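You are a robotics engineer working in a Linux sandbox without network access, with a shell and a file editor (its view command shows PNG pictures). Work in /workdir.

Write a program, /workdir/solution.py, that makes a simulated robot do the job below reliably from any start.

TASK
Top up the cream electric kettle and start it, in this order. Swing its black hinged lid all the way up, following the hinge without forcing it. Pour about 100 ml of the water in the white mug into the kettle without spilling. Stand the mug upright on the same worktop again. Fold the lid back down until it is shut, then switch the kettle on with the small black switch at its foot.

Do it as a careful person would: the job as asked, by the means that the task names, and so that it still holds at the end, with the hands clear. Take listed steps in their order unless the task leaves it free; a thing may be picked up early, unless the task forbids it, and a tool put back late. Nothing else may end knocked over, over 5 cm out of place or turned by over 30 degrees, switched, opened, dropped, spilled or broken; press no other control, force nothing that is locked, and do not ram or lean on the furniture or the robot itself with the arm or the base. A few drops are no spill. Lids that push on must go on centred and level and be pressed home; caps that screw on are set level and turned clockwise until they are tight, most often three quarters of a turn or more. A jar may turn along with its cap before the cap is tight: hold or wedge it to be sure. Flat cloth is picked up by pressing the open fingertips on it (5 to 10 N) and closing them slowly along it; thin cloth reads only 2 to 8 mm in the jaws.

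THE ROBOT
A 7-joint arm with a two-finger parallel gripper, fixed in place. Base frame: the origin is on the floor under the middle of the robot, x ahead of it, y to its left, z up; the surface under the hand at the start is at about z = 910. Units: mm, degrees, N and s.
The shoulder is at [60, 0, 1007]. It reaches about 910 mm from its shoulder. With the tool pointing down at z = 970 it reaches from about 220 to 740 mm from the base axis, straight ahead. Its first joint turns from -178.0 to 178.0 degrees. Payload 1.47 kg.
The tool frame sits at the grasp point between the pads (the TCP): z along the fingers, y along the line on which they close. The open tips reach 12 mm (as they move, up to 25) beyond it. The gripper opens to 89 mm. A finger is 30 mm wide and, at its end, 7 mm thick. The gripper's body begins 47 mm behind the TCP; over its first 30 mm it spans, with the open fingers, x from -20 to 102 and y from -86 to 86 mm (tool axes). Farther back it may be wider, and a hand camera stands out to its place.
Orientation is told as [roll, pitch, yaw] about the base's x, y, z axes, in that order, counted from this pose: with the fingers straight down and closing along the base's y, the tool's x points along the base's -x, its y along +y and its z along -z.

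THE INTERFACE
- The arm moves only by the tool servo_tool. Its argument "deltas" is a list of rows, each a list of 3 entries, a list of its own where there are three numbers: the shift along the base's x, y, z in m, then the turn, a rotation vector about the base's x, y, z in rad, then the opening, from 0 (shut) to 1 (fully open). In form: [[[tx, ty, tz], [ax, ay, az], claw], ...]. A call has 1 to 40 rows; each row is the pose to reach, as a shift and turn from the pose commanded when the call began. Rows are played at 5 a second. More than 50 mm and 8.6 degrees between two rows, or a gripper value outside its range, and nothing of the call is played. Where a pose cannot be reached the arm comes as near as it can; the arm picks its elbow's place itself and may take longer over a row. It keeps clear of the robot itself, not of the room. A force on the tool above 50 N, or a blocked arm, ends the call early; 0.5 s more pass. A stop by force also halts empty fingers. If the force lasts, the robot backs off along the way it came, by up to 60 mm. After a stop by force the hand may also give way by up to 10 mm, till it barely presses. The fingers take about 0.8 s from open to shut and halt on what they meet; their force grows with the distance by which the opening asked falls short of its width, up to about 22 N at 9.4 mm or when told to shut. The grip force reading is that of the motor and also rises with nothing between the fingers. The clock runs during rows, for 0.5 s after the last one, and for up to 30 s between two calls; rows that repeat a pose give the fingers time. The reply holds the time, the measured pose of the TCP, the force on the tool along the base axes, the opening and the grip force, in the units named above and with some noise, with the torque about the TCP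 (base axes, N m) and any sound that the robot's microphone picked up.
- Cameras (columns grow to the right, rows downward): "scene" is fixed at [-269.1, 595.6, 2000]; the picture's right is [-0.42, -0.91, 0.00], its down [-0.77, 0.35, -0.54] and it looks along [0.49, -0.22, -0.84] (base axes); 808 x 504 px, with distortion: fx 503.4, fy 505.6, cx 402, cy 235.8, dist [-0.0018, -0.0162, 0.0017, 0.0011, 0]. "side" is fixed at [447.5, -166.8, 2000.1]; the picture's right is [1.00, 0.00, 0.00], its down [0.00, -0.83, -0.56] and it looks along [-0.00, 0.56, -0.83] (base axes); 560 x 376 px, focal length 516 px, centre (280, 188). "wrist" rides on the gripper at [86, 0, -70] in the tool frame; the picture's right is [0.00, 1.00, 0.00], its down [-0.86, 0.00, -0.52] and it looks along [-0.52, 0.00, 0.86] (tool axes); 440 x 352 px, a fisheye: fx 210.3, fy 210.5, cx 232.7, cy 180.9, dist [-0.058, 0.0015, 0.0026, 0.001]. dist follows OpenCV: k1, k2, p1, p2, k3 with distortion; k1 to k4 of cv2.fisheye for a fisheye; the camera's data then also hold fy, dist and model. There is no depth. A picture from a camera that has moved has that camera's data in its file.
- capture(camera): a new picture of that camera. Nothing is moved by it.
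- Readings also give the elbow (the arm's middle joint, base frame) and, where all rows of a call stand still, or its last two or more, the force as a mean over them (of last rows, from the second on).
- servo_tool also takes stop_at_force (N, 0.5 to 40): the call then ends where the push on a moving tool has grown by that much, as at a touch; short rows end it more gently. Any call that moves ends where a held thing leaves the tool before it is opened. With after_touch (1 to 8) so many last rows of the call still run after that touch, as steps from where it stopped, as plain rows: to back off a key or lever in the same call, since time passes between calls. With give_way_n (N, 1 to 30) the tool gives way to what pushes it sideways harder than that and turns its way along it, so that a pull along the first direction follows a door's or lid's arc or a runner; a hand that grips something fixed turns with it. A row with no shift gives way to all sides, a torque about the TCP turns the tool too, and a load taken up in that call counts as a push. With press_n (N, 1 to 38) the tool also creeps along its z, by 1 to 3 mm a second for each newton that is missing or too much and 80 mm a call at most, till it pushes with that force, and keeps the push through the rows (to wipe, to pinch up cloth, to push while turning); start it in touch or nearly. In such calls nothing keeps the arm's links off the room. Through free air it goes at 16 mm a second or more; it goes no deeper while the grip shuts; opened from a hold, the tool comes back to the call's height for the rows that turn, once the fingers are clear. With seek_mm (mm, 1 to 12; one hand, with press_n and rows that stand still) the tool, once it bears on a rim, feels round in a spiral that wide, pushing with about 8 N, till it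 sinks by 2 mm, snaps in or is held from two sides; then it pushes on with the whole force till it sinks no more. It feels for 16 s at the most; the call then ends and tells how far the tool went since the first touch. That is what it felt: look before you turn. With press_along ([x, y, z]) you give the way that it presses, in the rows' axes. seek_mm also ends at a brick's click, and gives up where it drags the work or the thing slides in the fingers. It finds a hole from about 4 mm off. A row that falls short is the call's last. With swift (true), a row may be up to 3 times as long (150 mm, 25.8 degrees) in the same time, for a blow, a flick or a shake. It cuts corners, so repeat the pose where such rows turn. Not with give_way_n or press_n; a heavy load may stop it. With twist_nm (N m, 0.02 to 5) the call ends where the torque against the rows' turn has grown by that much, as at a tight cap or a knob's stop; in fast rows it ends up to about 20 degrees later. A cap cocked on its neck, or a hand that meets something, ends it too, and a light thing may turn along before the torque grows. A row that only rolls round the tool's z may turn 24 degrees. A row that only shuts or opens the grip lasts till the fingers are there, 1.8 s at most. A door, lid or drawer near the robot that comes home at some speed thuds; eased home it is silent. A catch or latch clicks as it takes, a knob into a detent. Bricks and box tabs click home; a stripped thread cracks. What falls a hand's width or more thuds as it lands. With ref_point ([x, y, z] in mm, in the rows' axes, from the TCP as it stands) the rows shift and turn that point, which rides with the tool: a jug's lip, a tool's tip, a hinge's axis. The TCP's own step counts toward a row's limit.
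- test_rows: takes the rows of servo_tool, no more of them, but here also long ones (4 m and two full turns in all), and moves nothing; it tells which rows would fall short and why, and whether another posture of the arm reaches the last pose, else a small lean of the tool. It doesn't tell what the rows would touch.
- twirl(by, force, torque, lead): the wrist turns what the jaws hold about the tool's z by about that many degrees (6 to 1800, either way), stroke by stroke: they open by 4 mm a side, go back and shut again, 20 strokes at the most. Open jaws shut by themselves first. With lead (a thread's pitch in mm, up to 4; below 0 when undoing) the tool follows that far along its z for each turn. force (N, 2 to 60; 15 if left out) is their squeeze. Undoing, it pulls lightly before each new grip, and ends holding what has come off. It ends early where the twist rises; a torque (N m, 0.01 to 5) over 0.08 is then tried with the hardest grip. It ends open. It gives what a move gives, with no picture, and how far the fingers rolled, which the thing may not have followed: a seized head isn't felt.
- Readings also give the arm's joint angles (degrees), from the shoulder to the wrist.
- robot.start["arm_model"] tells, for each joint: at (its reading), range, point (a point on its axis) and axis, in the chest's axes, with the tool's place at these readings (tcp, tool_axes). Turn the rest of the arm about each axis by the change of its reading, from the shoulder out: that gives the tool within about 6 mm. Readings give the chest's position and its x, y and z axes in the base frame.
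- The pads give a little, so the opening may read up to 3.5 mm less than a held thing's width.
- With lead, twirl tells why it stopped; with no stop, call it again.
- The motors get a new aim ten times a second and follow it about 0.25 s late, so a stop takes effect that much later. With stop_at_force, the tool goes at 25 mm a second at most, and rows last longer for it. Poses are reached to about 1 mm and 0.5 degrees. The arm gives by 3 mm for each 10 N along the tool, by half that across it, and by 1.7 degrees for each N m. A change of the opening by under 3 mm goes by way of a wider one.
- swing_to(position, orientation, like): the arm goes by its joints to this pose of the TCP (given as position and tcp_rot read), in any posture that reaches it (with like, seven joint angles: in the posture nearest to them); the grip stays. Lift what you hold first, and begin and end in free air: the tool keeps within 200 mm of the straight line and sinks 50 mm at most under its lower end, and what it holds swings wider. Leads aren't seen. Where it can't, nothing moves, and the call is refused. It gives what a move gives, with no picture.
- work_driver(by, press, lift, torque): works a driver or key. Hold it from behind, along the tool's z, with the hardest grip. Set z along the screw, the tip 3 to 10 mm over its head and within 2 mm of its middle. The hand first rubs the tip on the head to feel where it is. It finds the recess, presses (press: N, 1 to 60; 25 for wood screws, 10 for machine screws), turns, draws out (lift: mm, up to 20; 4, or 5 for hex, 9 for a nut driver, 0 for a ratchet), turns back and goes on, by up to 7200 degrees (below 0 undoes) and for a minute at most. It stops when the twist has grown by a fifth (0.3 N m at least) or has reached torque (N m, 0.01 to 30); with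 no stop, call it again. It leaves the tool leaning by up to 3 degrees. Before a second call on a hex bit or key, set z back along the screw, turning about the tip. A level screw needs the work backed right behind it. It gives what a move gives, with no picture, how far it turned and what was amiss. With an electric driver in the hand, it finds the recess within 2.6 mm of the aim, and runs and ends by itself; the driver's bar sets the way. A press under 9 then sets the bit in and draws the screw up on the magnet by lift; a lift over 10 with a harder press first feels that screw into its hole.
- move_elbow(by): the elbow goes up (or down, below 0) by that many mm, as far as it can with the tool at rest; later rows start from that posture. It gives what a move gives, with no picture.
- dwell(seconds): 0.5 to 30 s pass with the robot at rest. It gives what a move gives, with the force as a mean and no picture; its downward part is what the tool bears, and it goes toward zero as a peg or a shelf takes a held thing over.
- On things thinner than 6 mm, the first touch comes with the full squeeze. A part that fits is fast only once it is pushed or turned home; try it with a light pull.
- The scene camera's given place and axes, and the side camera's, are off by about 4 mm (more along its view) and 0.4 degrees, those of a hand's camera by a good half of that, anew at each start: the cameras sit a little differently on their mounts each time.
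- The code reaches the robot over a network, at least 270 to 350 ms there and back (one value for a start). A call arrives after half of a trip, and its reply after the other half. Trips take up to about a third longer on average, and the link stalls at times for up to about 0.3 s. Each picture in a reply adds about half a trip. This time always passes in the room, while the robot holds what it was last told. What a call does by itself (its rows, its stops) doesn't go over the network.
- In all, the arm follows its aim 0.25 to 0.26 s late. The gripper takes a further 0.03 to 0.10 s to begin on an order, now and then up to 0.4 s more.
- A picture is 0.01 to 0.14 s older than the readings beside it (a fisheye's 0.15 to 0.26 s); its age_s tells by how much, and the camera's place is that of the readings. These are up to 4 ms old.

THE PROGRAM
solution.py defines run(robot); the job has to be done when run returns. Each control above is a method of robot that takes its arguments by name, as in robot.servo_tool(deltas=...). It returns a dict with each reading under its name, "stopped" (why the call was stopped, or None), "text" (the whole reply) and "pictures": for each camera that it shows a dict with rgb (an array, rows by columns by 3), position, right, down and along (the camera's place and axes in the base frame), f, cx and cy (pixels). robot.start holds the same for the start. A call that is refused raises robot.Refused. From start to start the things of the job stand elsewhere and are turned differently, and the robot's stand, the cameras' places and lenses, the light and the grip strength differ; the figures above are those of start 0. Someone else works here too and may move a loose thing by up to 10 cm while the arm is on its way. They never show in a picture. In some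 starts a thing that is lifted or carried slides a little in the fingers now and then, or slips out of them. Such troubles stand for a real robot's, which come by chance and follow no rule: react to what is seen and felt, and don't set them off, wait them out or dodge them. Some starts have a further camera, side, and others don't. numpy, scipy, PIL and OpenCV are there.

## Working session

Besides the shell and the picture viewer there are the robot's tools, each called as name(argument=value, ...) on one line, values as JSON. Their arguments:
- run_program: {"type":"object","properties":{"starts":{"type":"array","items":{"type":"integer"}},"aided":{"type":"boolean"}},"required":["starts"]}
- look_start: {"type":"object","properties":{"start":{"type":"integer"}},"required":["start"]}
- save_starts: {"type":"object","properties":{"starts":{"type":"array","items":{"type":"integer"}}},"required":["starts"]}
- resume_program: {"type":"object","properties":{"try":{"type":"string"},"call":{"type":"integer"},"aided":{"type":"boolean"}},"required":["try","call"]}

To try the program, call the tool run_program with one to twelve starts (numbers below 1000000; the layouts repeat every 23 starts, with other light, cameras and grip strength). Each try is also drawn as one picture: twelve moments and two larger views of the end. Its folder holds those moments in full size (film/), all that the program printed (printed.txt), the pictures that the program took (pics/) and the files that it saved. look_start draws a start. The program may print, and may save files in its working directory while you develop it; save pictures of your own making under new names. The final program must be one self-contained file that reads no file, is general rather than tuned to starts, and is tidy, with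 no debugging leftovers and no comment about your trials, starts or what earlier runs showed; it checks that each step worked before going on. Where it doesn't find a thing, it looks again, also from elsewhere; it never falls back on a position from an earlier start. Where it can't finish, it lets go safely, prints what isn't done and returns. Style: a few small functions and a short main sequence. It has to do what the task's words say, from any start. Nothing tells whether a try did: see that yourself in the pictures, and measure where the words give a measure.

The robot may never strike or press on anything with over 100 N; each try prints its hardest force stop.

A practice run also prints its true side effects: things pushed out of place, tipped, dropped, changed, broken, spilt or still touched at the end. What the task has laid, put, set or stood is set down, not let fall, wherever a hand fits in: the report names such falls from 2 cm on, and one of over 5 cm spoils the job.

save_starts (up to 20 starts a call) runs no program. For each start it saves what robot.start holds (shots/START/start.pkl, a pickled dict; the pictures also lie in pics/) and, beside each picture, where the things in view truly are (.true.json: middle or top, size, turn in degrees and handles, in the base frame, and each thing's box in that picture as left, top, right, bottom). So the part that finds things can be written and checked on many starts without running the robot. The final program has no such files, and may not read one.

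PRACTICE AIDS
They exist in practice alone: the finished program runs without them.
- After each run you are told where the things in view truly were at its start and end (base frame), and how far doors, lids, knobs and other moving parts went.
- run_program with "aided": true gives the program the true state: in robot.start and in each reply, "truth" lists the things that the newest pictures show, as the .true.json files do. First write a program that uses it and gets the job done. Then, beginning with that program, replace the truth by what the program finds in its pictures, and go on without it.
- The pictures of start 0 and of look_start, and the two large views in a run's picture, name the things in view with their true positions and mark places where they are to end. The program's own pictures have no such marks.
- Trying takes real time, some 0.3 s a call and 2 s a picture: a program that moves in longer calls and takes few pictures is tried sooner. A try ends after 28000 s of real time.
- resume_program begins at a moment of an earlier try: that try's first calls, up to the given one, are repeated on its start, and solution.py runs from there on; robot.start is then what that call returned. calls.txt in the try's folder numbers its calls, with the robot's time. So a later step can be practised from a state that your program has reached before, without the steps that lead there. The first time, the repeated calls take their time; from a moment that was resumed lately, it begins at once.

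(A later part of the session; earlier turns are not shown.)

```bash
cd /workdir && ls && cat mk.sh && cat src/a_geo.py
```

```text
dev
mk.sh
pics
runs
shots
solution.py
src
start0
cd /workdir; cat src/a_geo.py src/b_arm.py src/c_job.py > solution.py; [ "$1" = final ] || cat dev/hook.py >> solution.py; python -m py_compile solution.py && wc -l solution.py; rm -rf __pycache__
"""Top up the kettle from the mug and switch it on.

Lengths are in mm, angles in degrees, forces in N. A pose is a 4 x 4 matrix. A thing's place is
(x, y, z, yaw): the point where its axis meets the worktop, and the way its handle points.
Things are found by laying their known outlines over the pictures.
"""
import itertools

import cv2
import numpy as np
from scipy.ndimage import map_coordinates
from scipy.spatial.transform import Rotation

WORKTOP = 910.0                 # first guess at the worktop's height
SHOULDER = (60, 0)
AMOUNT = 100.0                  # ml to pour
SHUT, OPEN = 0.0, 82.0          # the lid's stops
HINGE = np.array([61.5, 0, 215])    # these four are in the kettle's frame
KNOB = np.array([-13.5, 0, 238])
PADDLE = (115, -60, 42)         # radius, bearing and height of the switch's paddle
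READY = np.array([-50, -200, 0, 70])    # the place from which the mug is lifted to pour
KNOB_WIDTH, MUG_WIDTH = 23.5, 78.0
MUG_HEIGHT, MUG_FLOOR, MUG_BORE = 95.0, 6.0, 34.0


class Trouble(Exception):
    """A step did not work, and trying again did not help."""


# ---------------------------------------------------------------- geometry

def shift(x=0, y=0, z=0):
    pose = np.eye(4)
    pose[:3, 3] = x, y, z
    return pose


def turn(axes, angles):
    pose = np.eye(4)
    pose[:3, :3] = Rotation.from_euler(axes, angles, degrees=True).as_matrix()
    return pose


def hand(heading, dip):
    """The tool pointing along a heading and down by dip, jaws level, camera on top."""
    return turn("z", heading) @ turn("y", 90 + dip) @ turn("z", 180)


def frame(place):
    return shift(*place[:3]) @ turn("z", place[3])


def hinged(angle):
    return shift(*HINGE) @ turn("y", angle) @ shift(*-HINGE)


def moved(pose, points):
    return np.asarray(points) @ pose[:3, :3].T + pose[:3, 3]


def placed(points, places):
    """The points of a thing at one place, or at each of many."""
    x, y, z, yaw = np.moveaxis(np.asarray(places, float)[..., None, :], -1, 0)
    cos, sin = np.cos(np.radians(yaw)), np.sin(np.radians(yaw))
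    a, b, c = points.T
    return np.stack([x + cos * a - sin * b, y + sin * a + cos * b, z + c], -1)


def wrap(angle):
    return (angle + 180) % 360 - 180


def bearing(place):
    """The direction in which a place lies from the arm's shoulder."""
    return np.degrees(np.arctan2(place[1] - SHOULDER[1], place[0] - SHOULDER[0]))


def gap(one, other):
    return np.linalg.norm(one[:2] - other[:2])


def grid(*axes):
    return np.array(np.meshgrid(*axes), float).reshape(len(axes), -1).T


def arc(radius, height, first=0, last=360, pieces=18):
    angles = np.radians(np.linspace(first, last, pieces + 1))
    return np.column_stack([radius * np.cos(angles), radius * np.sin(angles), 0 * angles + height])


def line(corners, pieces):
    corners = np.array(corners, float)
    run = np.r_[0, np.cumsum(np.linalg.norm(np.diff(corners, axis=0), axis=1))]
    return np.column_stack([np.interp(np.linspace(0, run[-1], pieces + 1), run, c) for c in corners.T])


# ---------------------------------------------------------------- outlines
# An outline is a list of (curve, radius): the right-hand edge of a tube of that radius round
# the curve. Seen from the camera, each curve keeps the darker side on its left.

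def tube(curve, radius):
    return [(curve, radius), (curve[::-1], radius)]


def finger_outline(width):
    y = width / 2
    edge = line([[15, y + 7, -3], [15, y + 7, 12], [15, y + 2, 12], [13, y, 11.5],
                 [-14.5, y, 11.5], [-14.5, y, -14]], 30)
    return [(edge, 0), (edge[::-1] * [1, -1, 1], 0)]


def lid_outline(angle):
    return [(moved(hinged(angle), arc(56.3, 214, *span, 12)), 2) for span in ((25, 130), (-130, -25))]


KETTLE_ROUND = [(arc(56, 214, pieces=14), 2), (arc(83, 8, pieces=14), 7), (arc(79, 33, 360, 0, 10), 0)]
KETTLE_BODY = [
    (line([[-45, 30, 212], [-73, 5, 212]], 5), 0), (line([[-73, -5, 212], [-45, -30, 212]], 5), 0),
    (arc(83, 8, -180, -75, 12), 7), (arc(83, 8, -45, -5, 5), 7),
    (arc(79.5, 33, -10, -50, 5), 0), (arc(79.5, 33, -70, -170, 12), 0),
    (moved(turn("z", PADDLE[1]), line([[102, -11, 38], [123, -11, 38], [123, 11, 38], [102, 11, 38]], 12)), 2),
    *tube(line([[76, 0, 197], [104, 0, 196], [118, 0, 187], [122, 0, 170], [124, 0, 80], [116, 0, 62],
                [92, 0, 57]], 20), 10.5)]
MUG_RIM, MUG_WATER = [(arc(35.5, 94), 0)], [(arc(33.8, 0), 0)]
MUG_HANDLE = tube(line([[43, 0, 75], [56, 0, 76], [66, 0, 68], [68, 0, 54], [61, 0, 37], [50, 0, 26],
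                        [42, 0, 22]], 14), 6.3)


# ---------------------------------------------------------------- seeing

class View:
    """A picture with its camera, which may be moved by a known error along its own axes."""

    def __init__(self, shot, error=(0, 0, 0)):
        self.shot = shot
        self.axes = np.array([shot["right"], shot["down"], shot["along"]])
        self.eye = shot["position"] + np.array(error) @ self.axes
        self.rgb = np.asarray(shot["rgb"], np.float32)
        self.grey = cv2.GaussianBlur(self.rgb.mean(2), (0, 0), 0.7)

    def pixels(self, points):
        """Rows and columns at which the points appear."""
        x, y, z = np.moveaxis((points - self.eye) @ self.axes.T, -1, 0)
        k = self.shot.get("dist", [0] * 5)
        if self.shot.get("model") == "fisheye":
            aside = np.hypot(x, y) + 1e-9
            angle = np.minimum(np.arctan2(aside, z), 1.6)
            scale = angle * np.polyval([*k[::-1], 1], angle ** 2) / aside
            x, y = x * scale, y * scale
        else:
            x, y = x / np.maximum(z, 1), y / np.maximum(z, 1)
            r2 = np.minimum(x * x + y * y, 2)
            scale = np.polyval([k[4], k[1], k[0], 1], r2)
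            x, y = (x * scale + 2 * k[2] * x * y + k[3] * (r2 + 2 * x * x),
                    y * scale + 2 * k[3] * x * y + k[2] * (r2 + 2 * y * y))
        return self.shot.get("fy", self.shot["f"]) * y + self.shot["cy"], self.shot["f"] * x + self.shot["cx"]

    def read(self, points, image):
        return map_coordinates(image, self.pixels(points), order=1, mode="nearest")

    def steps(self, outline, places, reach):
        """For each place and each piece of the outline: the rise in brightness across it."""
        first = placed(np.vstack([curve[:-1] for curve, _ in outline]), places)
        last = placed(np.vstack([curve[1:] for curve, _ in outline]), places)
        radius = np.vstack([np.full((len(curve) - 1, 1), r) for curve, r in outline])
        middle = (first + last) / 2
        out = np.cross(last - first, self.eye - middle)
        out /= np.linalg.norm(out, axis=-1, keepdims=True)
        return (self.read(middle + (radius + reach) * out, self.grey)
                - self.read(middle + (radius - reach) * out, self.grey))


def match(views, outline, places, reach, contrast=60):
    """How well the outline lies on dark-to-light edges in the views: 1 at best."""
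    return np.mean([np.tanh(v.steps(outline, places, reach) / contrast).mean(-1) for v in views], 0)


def refine(score, guess, steps, finest=1.2):
    """Climb score(places, reach) from a guess in shrinking steps; give the place and its score."""
    offsets = np.array(list(itertools.product(*[(-s, 0, s) if s else (0,) for s in steps])))
    for size in 0.78 ** np.arange(14):
        places = guess + offsets * size
        scores = score(places, finest + 1.3 * size * steps[0])
        guess = places[scores.argmax()]
    return guess, scores.max()


def best(score, places, *details):
    scores = score(places, *details)
    return places[scores.argmax()], scores.max()


def camera_error(view, tool, width):
    """Where the hand's camera truly sits, told by where the open fingers appear."""
    fingers = [(moved(tool, curve), r) for curve, r in finger_outline(width)]
    offset, score = refine(lambda at, reach: match([view], fingers, at, reach, 150), np.zeros(4), (2, 2, 2, 0), 0.5)
    return -view.axes @ offset[:3], score


def fit_kettle(views, guess, lid):
    outline = KETTLE_BODY + lid_outline(lid)
    return refine(lambda at, reach: match(views, outline, at, reach, 150), guess, (4, 4, 2, 3))


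def spot_kettle(views):
    """Search all the worktop within reach for the kettle: its round parts first, then its handle."""
    def roundness(places, reach):
        return match(views, KETTLE_ROUND, places, reach)

    places = grid(np.arange(-950, 950, 16), np.arange(-950, 950, 16), WORKTOP, 0)
    places = places[np.abs(np.hypot(places[:, 0], places[:, 1]) - 650) < 300]
    place, score = best(roundness, places, 12)
    places = place + grid(range(-24, 25, 8), range(-24, 25, 8), 0, bearing(place) + np.arange(-160, -19, 5))
    return places[match(views, KETTLE_BODY + lid_outline(SHUT), places, 7).argmax()], score


def lid_angle(view, kettle):
    """How far the lid stands open. The bare opening looks like a shut lid, so a raised lid comes first."""
    def fit(angle):
        return match([view], lid_outline(angle), kettle, 2.5)

    raised = max(np.arange(12, OPEN + 6, 1.0), key=fit)
    return raised if fit(raised) > 0.5 else max(np.arange(-3, 12, 0.5), key=fit)


def mug_match(views, fills, reach):
    """A fill is (x, y, z, water level): the mug is told by its dark water and bright rim."""
    water = fills + fills[:, 3:] * [0, 0, 1, 0]
    return (2 * match(views, MUG_WATER, water, reach, 30) + match(views, MUG_RIM, fills, min(reach, 2), 15)) / 3


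def spot_mug(view, kettle):
    spots = moved(frame(kettle), grid(range(-300, 300, 5), range(-480, -60, 5), 0))
    return best(lambda at: mug_match([view], at, 4), np.column_stack([spots, np.full(len(spots), MUG_HEIGHT / 2)]))


def fit_mug(views, guess):
    return refine(lambda at, reach: mug_match(views, at, reach), guess, (3, 3, 0, 4 * (len(views) > 1)))


def handle_yaw(views, foot):
    """The way the mug's handle points, and by how much that beats any other way."""
    yaws = np.arange(-180, 180, 3)
    places = grid(*foot, yaws)
    points = placed(np.vstack([(curve[1:] + curve[:-1]) / 2 for curve, _ in MUG_HANDLE]), places) - foot
    scores = 0
    for view in views:
        sight = view.eye - foot - points
        to_rim = sight * (MUG_HEIGHT - points[..., 2:]) / sight[..., 2:]
        in_sight = np.all([np.linalg.norm((points + k * to_rim)[..., :2], axis=-1) > 45
                           for k in np.linspace(0, 1, 6)], 0)
        edges = np.tanh(np.abs(view.steps(MUG_HANDLE, places, 1.5)) / 10)
        scores = scores + ((edges - 0.45) * in_sight).mean(-1)
    yaw = yaws[scores.argmax()]
    return yaw, scores.max() - scores[np.abs(wrap(yaws - yaw)) > 25].max()
```

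```bash
cd /workdir && cat src/b_arm.py && cat src/c_job.py && cat dev/hook.py
```

```text
# ---------------------------------------------------------------- the arm

class Arm:
    """The robot, moved by poses. `aim` is the pose last commanded, `pose` the one last read."""

    def __init__(self, robot):
        self.robot = robot
        self.opening = 1.0
        self.camera_error = np.zeros(3)
        self.mug_down_at = None     # while the mug is held: the pose that stands it on the worktop
        self.note(robot.start)

    def note(self, reply, aim=None):
        self.reply = reply
        self.pose = shift(*reply["position"]) @ turn("xyz", reply["tcp_rot"]) @ turn("y", 180)
        self.width = reply["gripper_width"]
        self.arrived = aim is not None and not reply["stopped"] and np.abs(aim - self.pose).max() < 10
        self.aim = aim if self.arrived else self.pose

    def rows(self, poses, **options):
        deltas = [[((pose - self.aim)[:3, 3] / 1000).tolist(), rotation_between(self.aim, pose).tolist(),
                   self.opening] for pose in poses]
        self.note(self.robot.servo_tool(deltas=deltas, **options), poses[-1])

    def move(self, *poses, opening=None, step=40, swivel=8.2, **options):
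        """Go through the poses, at most step mm and swivel degrees a row; say whether the arm got there."""
        self.opening = self.opening if opening is None else opening
        path = [pose for pair in zip((self.aim, *poses), poses) for pose in between(*pair, step, swivel)]
        path.append(path[-1])
        for first in range(0, len(path), 40):
            self.rows(path[first:first + 40], **options)
            if not self.arrived:
                break
        return self.arrived

    def go(self, *poses, **options):
        if not self.move(*poses, **options):
            raise Trouble(self.reply["stopped"] or "a pose is out of reach")

    def settle(self):
        """Make up what the tool still lacks of its aim."""
        aim = self.aim
        lack = (aim - self.pose)[:3, 3]
        if np.linalg.norm(lack) > 1:
            self.move(shift(*lack) @ aim)
            self.aim = aim

    def grip(self, opening):
        self.move(self.aim, opening=opening)

    def load(self, seconds):
        """The weight that the tool bears."""
        self.note(self.robot.dwell(seconds=seconds), self.aim)
        return -self.reply["mean force"][2]

    def heard(self, sound):
        return sound in self.reply["text"]

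    def look(self, camera="wrist"):
        shot = self.robot.capture(camera=camera)["pictures"][camera]
        return View(shot, self.camera_error * (camera == "wrist"))

    def look_from(self, *poses, **options):
        self.go(*poses, **options)
        return self.look()

    def swing(self, pose):
        """Go to a pose in free air, ending with the elbow up and the wrist unwound."""
        angles = Rotation.from_matrix((pose @ turn("y", 180))[:3, :3]).as_euler("xyz", degrees=True)
        posture = [bearing(pose[:3, 3]), -37, 0, 116, 0, 60, 0]
        try:
            self.note(self.robot.swing_to(position=pose[:3, 3].tolist(), orientation=angles.tolist(), like=posture), pose)
        except self.robot.Refused:
            wound = self.reply["joint angles"][6]
            self.go(self.aim @ turn("z", -wound / 2), self.aim @ turn("z", -wound))
            self.note(self.robot.move_elbow(by=300))
            self.go(pose)
            self.note(self.robot.move_elbow(by=300))


def rotation_between(first, last):
    return Rotation.from_matrix(last[:3, :3] @ first[:3, :3].T).as_rotvec()


def between(first, last, step, swivel):
    """Evenly spaced poses after first, up to last."""
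    way, twist = (last - first)[:3, 3], rotation_between(first, last)
    count = int(max(np.linalg.norm(way) / step, np.degrees(np.linalg.norm(twist)) / swivel)) + 1
    for k in np.arange(1, count + 1) / count:
        pose = shift(*way * k) @ first
        pose[:3, :3] = Rotation.from_rotvec(twist * k).as_matrix() @ first[:3, :3]
        yield pose


def raised(pose, height):
    return shift(z=height) @ pose


def backed(pose, distance):
    return pose @ shift(z=-distance)


# ---------------------------------------------------------------- the kettle

def overview(kettle, aside=0):
    """The pose from which the hand's camera sees the kettle and the worktop before it."""
    return frame(kettle) @ shift(aside, -260, 370) @ hand(90, 48)


def search_kettle(arm, views):
    """Where the kettle roughly stands; if the views do not show it, look round with the hand."""
    for heading in (45, 0, -45, 90, None):
        place, score = spot_kettle(views)
        if score > 0.3:
            return place
        if heading is not None:
            arm.swing(shift(*SHOULDER, WORKTOP + 420) @ turn("z", heading) @ shift(400) @ hand(0, 48))
            views = [arm.look(), arm.look("scene")]
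    raise Trouble("the kettle is not in sight")


def find_kettle(arm, guess):
    """Go to the overview and measure the kettle's place from there."""
    for _ in range(3):
        arm.go(overview(guess), opening=1)
        view = arm.look()
        kettle, score = fit_kettle([view], guess, SHUT)
        if score > 0.13:
            return kettle, view
        guess = search_kettle(arm, [view, arm.look("scene")])
    raise Trouble("the kettle cannot be measured")


def get_ready(arm):
    """Bring the arm before the kettle, and check the hand's camera against the fingers."""
    views = [View(shot) for shot in arm.robot.start["pictures"].values()]
    arm.go(raised(arm.aim, max(WORKTOP + 400 - arm.aim[2, 3], 0)), opening=1)
    guess = search_kettle(arm, views)
    arm.swing(overview(guess))
    arm.load(0.5)
    error, score = camera_error(arm.look(), arm.pose, arm.width)
    if score > 0.2:
        arm.camera_error = error
    return guess


def knob_grip(kettle, angle):
    return frame(kettle) @ hinged(angle) @ shift(*KNOB) @ hand(100, 32) @ shift(9.5, 0, -13.5)


def look_at_lid(arm, kettle, angle):
    """From just behind the knob, as it is expected, measure the kettle and its lid."""
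    view = arm.look_from(backed(knob_grip(kettle, angle), 90), opening=0.5, step=30)
    kettle, score = fit_kettle([view], kettle, angle)
    return kettle, lid_angle(view, kettle), score


def swing_lid(arm, kettle, angle, goal):
    """Take the lid by its knob round the hinge, from about angle to goal."""
    kettle, _ = find_kettle(arm, kettle)
    for _ in range(5):
        expected = angle
        kettle, angle, score = look_at_lid(arm, kettle, angle)
        if score < 0.12:
            kettle, _ = find_kettle(arm, kettle)
        elif abs(angle - goal) < 3:
            return kettle
        elif abs(angle - expected) < 4:
            angle = carry_knob(arm, kettle, expected, goal)
    raise Trouble("the lid does not follow")


def carry_knob(arm, kettle, angle, goal):
    """Grip the knob, follow the hinge to just beyond goal and let go; give the angle reached."""
    grip = knob_grip(kettle, angle)
    arm.go(backed(grip, 25), step=20)
    if arm.move(grip, step=4, stop_at_force=5):
        arm.settle()
        arm.grip(0.3)
        arm.grip(0.2)
        if abs(arm.width - KNOB_WIDTH) < 3:
            angles = np.linspace(angle, goal + np.sign(goal - angle), 32)
            path = [knob_grip(kettle, a) for a in angles]
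            arm.move(*path, stop_at_force=12)
            angle = np.clip(angles[np.argmin([np.abs(pose - arm.pose).max() for pose in path])], SHUT, OPEN)
        arm.grip(0.5)
    arm.go(backed(arm.aim, 30), step=10)
    return angle


def switch_glow(view, kettle):
    """The brightest spot on the paddle, whose lamp lights when the kettle is on."""
    radius, heading, height = PADDLE
    spots = moved(frame(kettle) @ turn("z", heading), grid(radius + np.arange(-11, 3), range(-5, 6), height - 4))
    return view.read(spots, view.rgb[..., 2]).max()


def switch_on(arm, kettle):
    radius, heading, height = PADDLE
    over_paddle = turn("z", heading) @ shift(radius, 0, height) @ hand(180, 48) @ shift(15, 0, -23)
    for _ in range(3):
        kettle, _ = find_kettle(arm, kettle)
        watch = raised(backed(frame(kettle) @ over_paddle, 120), 40)
        view = arm.look_from(watch, opening=0)
        kettle, score = fit_kettle([view], kettle, SHUT)
        touch = frame(kettle) @ over_paddle
        arm.go(raised(touch, 15), step=20)
        arm.go(raised(touch, 2), step=4)
        arm.settle()
        for depth in (6, 8, 10, 12):
            pressed = arm.move(raised(touch, -depth), step=1.2, stop_at_force=6)
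            clicked = arm.heard("click")
            if clicked or not pressed:
                break
        arm.go(raised(touch, 25), step=10)
        if switch_glow(arm.look_from(watch, step=25), kettle) > switch_glow(view, kettle) + 30 or clicked:
            return arm.go(overview(kettle))
    raise Trouble("the switch does not stay on")


# ---------------------------------------------------------------- the mug

def find_mug(arm, kettle, guess=None):
    """Measure the mug from three sides; give its place and the level of its water."""
    for aside in (0, 0, 130, -130, 0):
        if guess is None:
            guess, score = spot_mug(arm.look_from(overview(kettle, aside), opening=1), kettle)
            if score < 0.55:
                guess = None
                continue
        toward = shift(*guess[:3]) @ turn("z", bearing(guess))
        views = [arm.look_from(toward @ shift(*at) @ hand(0, dip), opening=1)
                 for at, dip in (((-70, 110, 180), 72), ((-70, -110, 180), 72), ((-50, 0, 170), 65))]
        fill, score = fit_mug(views, guess)
        yaw, margin = handle_yaw(views, fill[:3])
        if score > 0.42 and margin > 0.1:
            return np.r_[fill[:3], yaw], fill[3]
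        guess = None
    raise Trouble("the mug is not in sight")


def top_grip(kettle, mug, goal):
    """The grip from above that misses the handle, keeps off the kettle and winds the wrist least."""
    corners = np.array([[0, 86, 0], [0, -86, 0], [105, 15, 0], [105, -15, 0]])

    def cost(offset):
        yaws = [(place, place[3] + offset) for place in (mug, goal)]
        room = min(gap(corner, kettle) for place, yaw in yaws for corner in placed(corners, [*place[:3], yaw]))
        return sum(abs(wrap(yaw - bearing(place))) for place, yaw in yaws) + 20 * max(95 - room, 0)

    return shift(z=73) @ hand(min([*range(-40, 41, 5), *range(140, 221, 5)], key=cost), 90)


def spin(foot, first, last, height):
    """Poses of the tool pointing down over a spot while it turns from one heading to another."""
    return [shift(*foot[:3]) @ shift(z=height) @ hand(h, 90) for h in np.linspace(first, last, 5)[1:]]


def take_mug(arm, grip):
    """Shut the jaws at the grip and lift a little; say whether the mug came along."""
    arm.settle()
    arm.grip(0)
    if abs(arm.width - MUG_WIDTH) < 5:
        arm.mug_down_at = grip
        arm.move(raised(grip, 18), step=5)
    return holds_mug(arm)


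def holds_mug(arm):
    if abs(arm.width - MUG_WIDTH) > 5:
        arm.mug_down_at = None
    return arm.mug_down_at is not None


def stand_mug(arm):
    """Lower the mug till the worktop takes it, and let go."""
    if holds_mug(arm):
        arm.move(raised(arm.mug_down_at, -6), step=1.3, stop_at_force=4)
        arm.mug_down_at = None
    arm.grip(1)


def shift_mug(arm, kettle, mug, level, goal):
    """Take the mug from above and stand it at the goal. What came of it is left to the next look."""
    grip = top_grip(kettle, mug, goal)
    offset = np.degrees(np.arctan2(grip[1, 0], grip[0, 0]))
    ahead = bearing(mug)
    first, last = (ahead + wrap(place[3] + offset - ahead) for place in (mug, goal))
    view = arm.look_from(*spin(mug, ahead, first, 170), raised(frame(mug) @ grip, 55))
    fill, score = fit_mug([view], np.r_[mug[:3], level])
    if score > 0.27 and gap(fill, mug) < 5:
        pose = frame(mug) @ grip
        if arm.move(pose, step=5, stop_at_force=5) and take_mug(arm, pose):
            if arm.move(*spin(goal, first, first, 91)[:1], *spin(goal, first, last, 91), step=14, swivel=6):
                arm.mug_down_at = frame(goal) @ grip
            else:
                arm.mug_down_at = raised(arm.aim, -18)
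        stand_mug(arm)
    above = raised(arm.aim, mug[2] + 175 - arm.aim[2, 3])
    arm.go(above, step=20)
    heading = ahead + wrap(np.degrees(np.arctan2(above[1, 0], above[0, 0])) - ahead)
    arm.go(*spin(above[:3, 3], heading, ahead, 0))


def ready_mug(arm, kettle):
    """Get the mug to stand where, and as, the hand can take it from the side."""
    goal = np.r_[moved(frame(kettle), READY[:3]), kettle[3] + READY[3]]
    guess = None
    for _ in range(5):
        mug, level = find_mug(arm, kettle, guess)
        if gap(mug, goal) < 20 and abs(wrap(mug[3] - goal[3])) < 15:
            return mug, level
        shift_mug(arm, kettle, mug, level, goal)
        guess = np.r_[arm.aim[:2, 3], mug[2], level]
    raise Trouble("the mug cannot be set ready")


SIDE_GRIP = shift(-6, 0, 70) @ hand(0, 36) @ turn("z", 180)     # the camera goes underneath


def side_way(stance):
    """The way from above the mug to just behind the side grip."""
    behind = backed(stance @ SIDE_GRIP, 80)
    return [stance @ shift(-20, 0, 200) @ hand(150, 90), raised(behind, 50), behind]


def leave_mug(arm, stance):
    arm.go(backed(arm.aim, 80), step=12)
    arm.go(*side_way(stance)[1::-1], stance @ shift(-20, 0, 230) @ hand(40, 90))


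def lift_mug(arm, kettle):
    """Take the mug from the side; give the frame in which it stood, and its level."""
    for _ in range(4):
        mug, level = ready_mug(arm, kettle)
        stance = frame(np.r_[mug[:3], kettle[3] + 50])
        arm.look_from(*side_way(stance))
        if arm.move(stance @ SIDE_GRIP, step=5, stop_at_force=5) and take_mug(arm, stance @ SIDE_GRIP):
            arm.look()
            arm.move(raised(stance @ SIDE_GRIP, 200), step=14)
            if holds_mug(arm):
                return stance, level
        stand_mug(arm)
        leave_mug(arm, stance)
    raise Trouble("the mug does not stay in the fingers")


def tilted(kettle, tilt):
    """The tool's pose with the mug's lip over the kettle's opening, clear of the raised lid."""
    tilts = (30, 48, 56, 65, 76, 88)
    lips = ((-35, -70, 320), (-14, -6, 281), (-12, 3, 263), (-11, 6, 253), (-11, 6, 248), (-11, 6, 251))
    lip = [np.interp(tilt, tilts, c) for c in zip(*lips)]
    return (frame(kettle) @ shift(*lip) @ turn("z", -40) @ turn("y", tilt)
            @ shift(-37, 0, -MUG_HEIGHT) @ turn("z", 65) @ SIDE_GRIP)


def tilt_leaving(volume):
    """The tilt at which the mug holds no more than that many ml."""
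    tilts = np.arange(88, 20, -0.5)
    x = np.arange(0.5, 2 * MUG_BORE)
    depths = np.maximum(MUG_HEIGHT - MUG_FLOOR - np.tan(np.radians(tilts))[:, None] * x, 0)
    return np.interp(volume, depths @ (2 * np.sqrt(x * (2 * MUG_BORE - x))) / 1000, tilts)


def pour(arm, kettle, level):
    """Tip the mug briskly, since a trickle would run down its wall, and weigh what went out."""
    volume = np.pi * MUG_BORE ** 2 * (level - MUG_FLOOR) / 1000
    poised = min(48, tilt_leaving(volume) - 5)
    arm.go(tilted(kettle, 30), tilted(kettle, poised), step=14, swivel=2.5)
    arm.look()
    full = arm.load(10)
    left = volume - AMOUNT
    for _ in range(2):
        peak = min(tilt_leaving(left) + 7, 88)
        rising = [tilted(kettle, tilt) for tilt in np.linspace(poised, peak, 5)]
        arm.go(*rising[1:], *rising[-1:] * 3, *rising[::-1], swivel=8.5)
        arm.load(1)
        poured = (full - arm.load(10)) / 0.00981
        if poured > AMOUNT - 25:
            break
        left -= AMOUNT - poured
    return poured


def put_mug_back(arm, kettle, stance):
    grip = arm.mug_down_at
    arm.go(tilted(kettle, 30), raised(grip, 200), raised(grip, 22), step=18, swivel=3.5)
    stand_mug(arm)
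    leave_mug(arm, stance)


def run(robot):
    arm = Arm(robot)
    kettle = get_ready(arm)
    kettle = swing_lid(arm, kettle, SHUT, OPEN)
    stance, level = lift_mug(arm, kettle)
    pour(arm, kettle, level)
    put_mug_back(arm, kettle, stance)
    kettle = swing_lid(arm, kettle, OPEN, SHUT)
    switch_on(arm, kettle)


# ---- development hook
import inspect as _insp, time as _time, sys as _sys, traceback as _tb
_log=open('log.txt','w',buffering=1); _st={'n':0,'truth':{}}
def _f(x):
    if isinstance(x,(tuple,list)): return '('+' '.join(map(_f,x))+')'
    if isinstance(x,np.ndarray): return str(np.round(x[:3,3] if x.shape==(4,4) else x,1).tolist()).replace(',','')
    if isinstance(x,(float,np.floating)): return '%.2f'%x
    if isinstance(x,View): return 'view'
    return str(x)
def _who(): return '/'.join([f.function for f in _insp.stack(0)[2:9] if f.function not in('rows','move','go','note','w','run','_run','<module>','_run_code','_run_module_as_main')][:2][::-1])
_note=Arm.note
def _n(self,reply,aim=None):
    _note(self,reply,aim); e=np.zeros(3) if aim is None else (self.pose-aim)[:3,3]
    known=('time','position','tcp_rot','wrist_','mean force','gripper_w','grasp_f','joint angles','elbow','chest','joints allow')
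    print('#%d'%_st['n'],_who(),reply['time'],'e',_f(e),'q',*np.round(reply['joint angles']).astype(int),'F',*(reply.get('mean force') or reply['wrist_force']),'T',*reply['wrist_torque'],'w',reply['gripper_width'],reply['stopped'] or '',*['|'+l for l in reply['text'].split('\n') if not l.startswith(known)],file=_log); _st['n']+=1
Arm.note=_n
_look=Arm.look
def _l(self,camera='wrist'):
    o=self.robot.capture(camera=camera); T={t['name']:t for t in o.get('truth',[])}; s=''
    if 'white mug' in T:
        m=T['white mug']; _st['mug']=m; s+=' MUG '+_f(np.array(m['centre'])-[18*np.cos(np.radians(m['yaw'])),18*np.sin(np.radians(m['yaw'])),47])+' %s'%m['yaw']+' in tool '+_f(moved(np.linalg.inv(self.pose),m['centre']))+' '+str({k:v for k,v in m.items() if k not in('name','centre','yaw','box','size','handles')})
    if 'kettle' in T:
        m=T['kettle']; s+=' KET '+_f(np.array(m['centre'])-[31.5*np.cos(np.radians(m['yaw'])),31.5*np.sin(np.radians(m['yaw'])),114])+' %s'%m['yaw']
    print('#%d'%_st['n'],'look',camera,s,file=_log); _st['n']+=1
    v=View(o['pictures'][camera],self.camera_error*(camera=='wrist')); _st.setdefault('views',[]).append((_st['n']-1,_who(),self.pose,self.camera_error,o['pictures'][camera],T))
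    return v
Arm.look=_l
def _wrap(name):
    f=globals()[name]
    def w(*a,**k):
        r=f(*a,**k); print('    ',name,'->',_f(r),file=_log); return r
    globals()[name]=w
for _name in 'spot_kettle camera_error fit_kettle lid_angle spot_mug fit_mug handle_yaw switch_glow carry_knob pour tilt_leaving fit_side in_hand'.split():
    if _name in globals(): _wrap(_name)
_run=run
def run(robot):
    try: _run(robot)
    except Exception: print(_tb.format_exc()[-700:]); _tb.print_exc(file=_log)
    finally:
        import pickle; pickle.dump(_st.get('views'),open('views.pkl','wb'))
```

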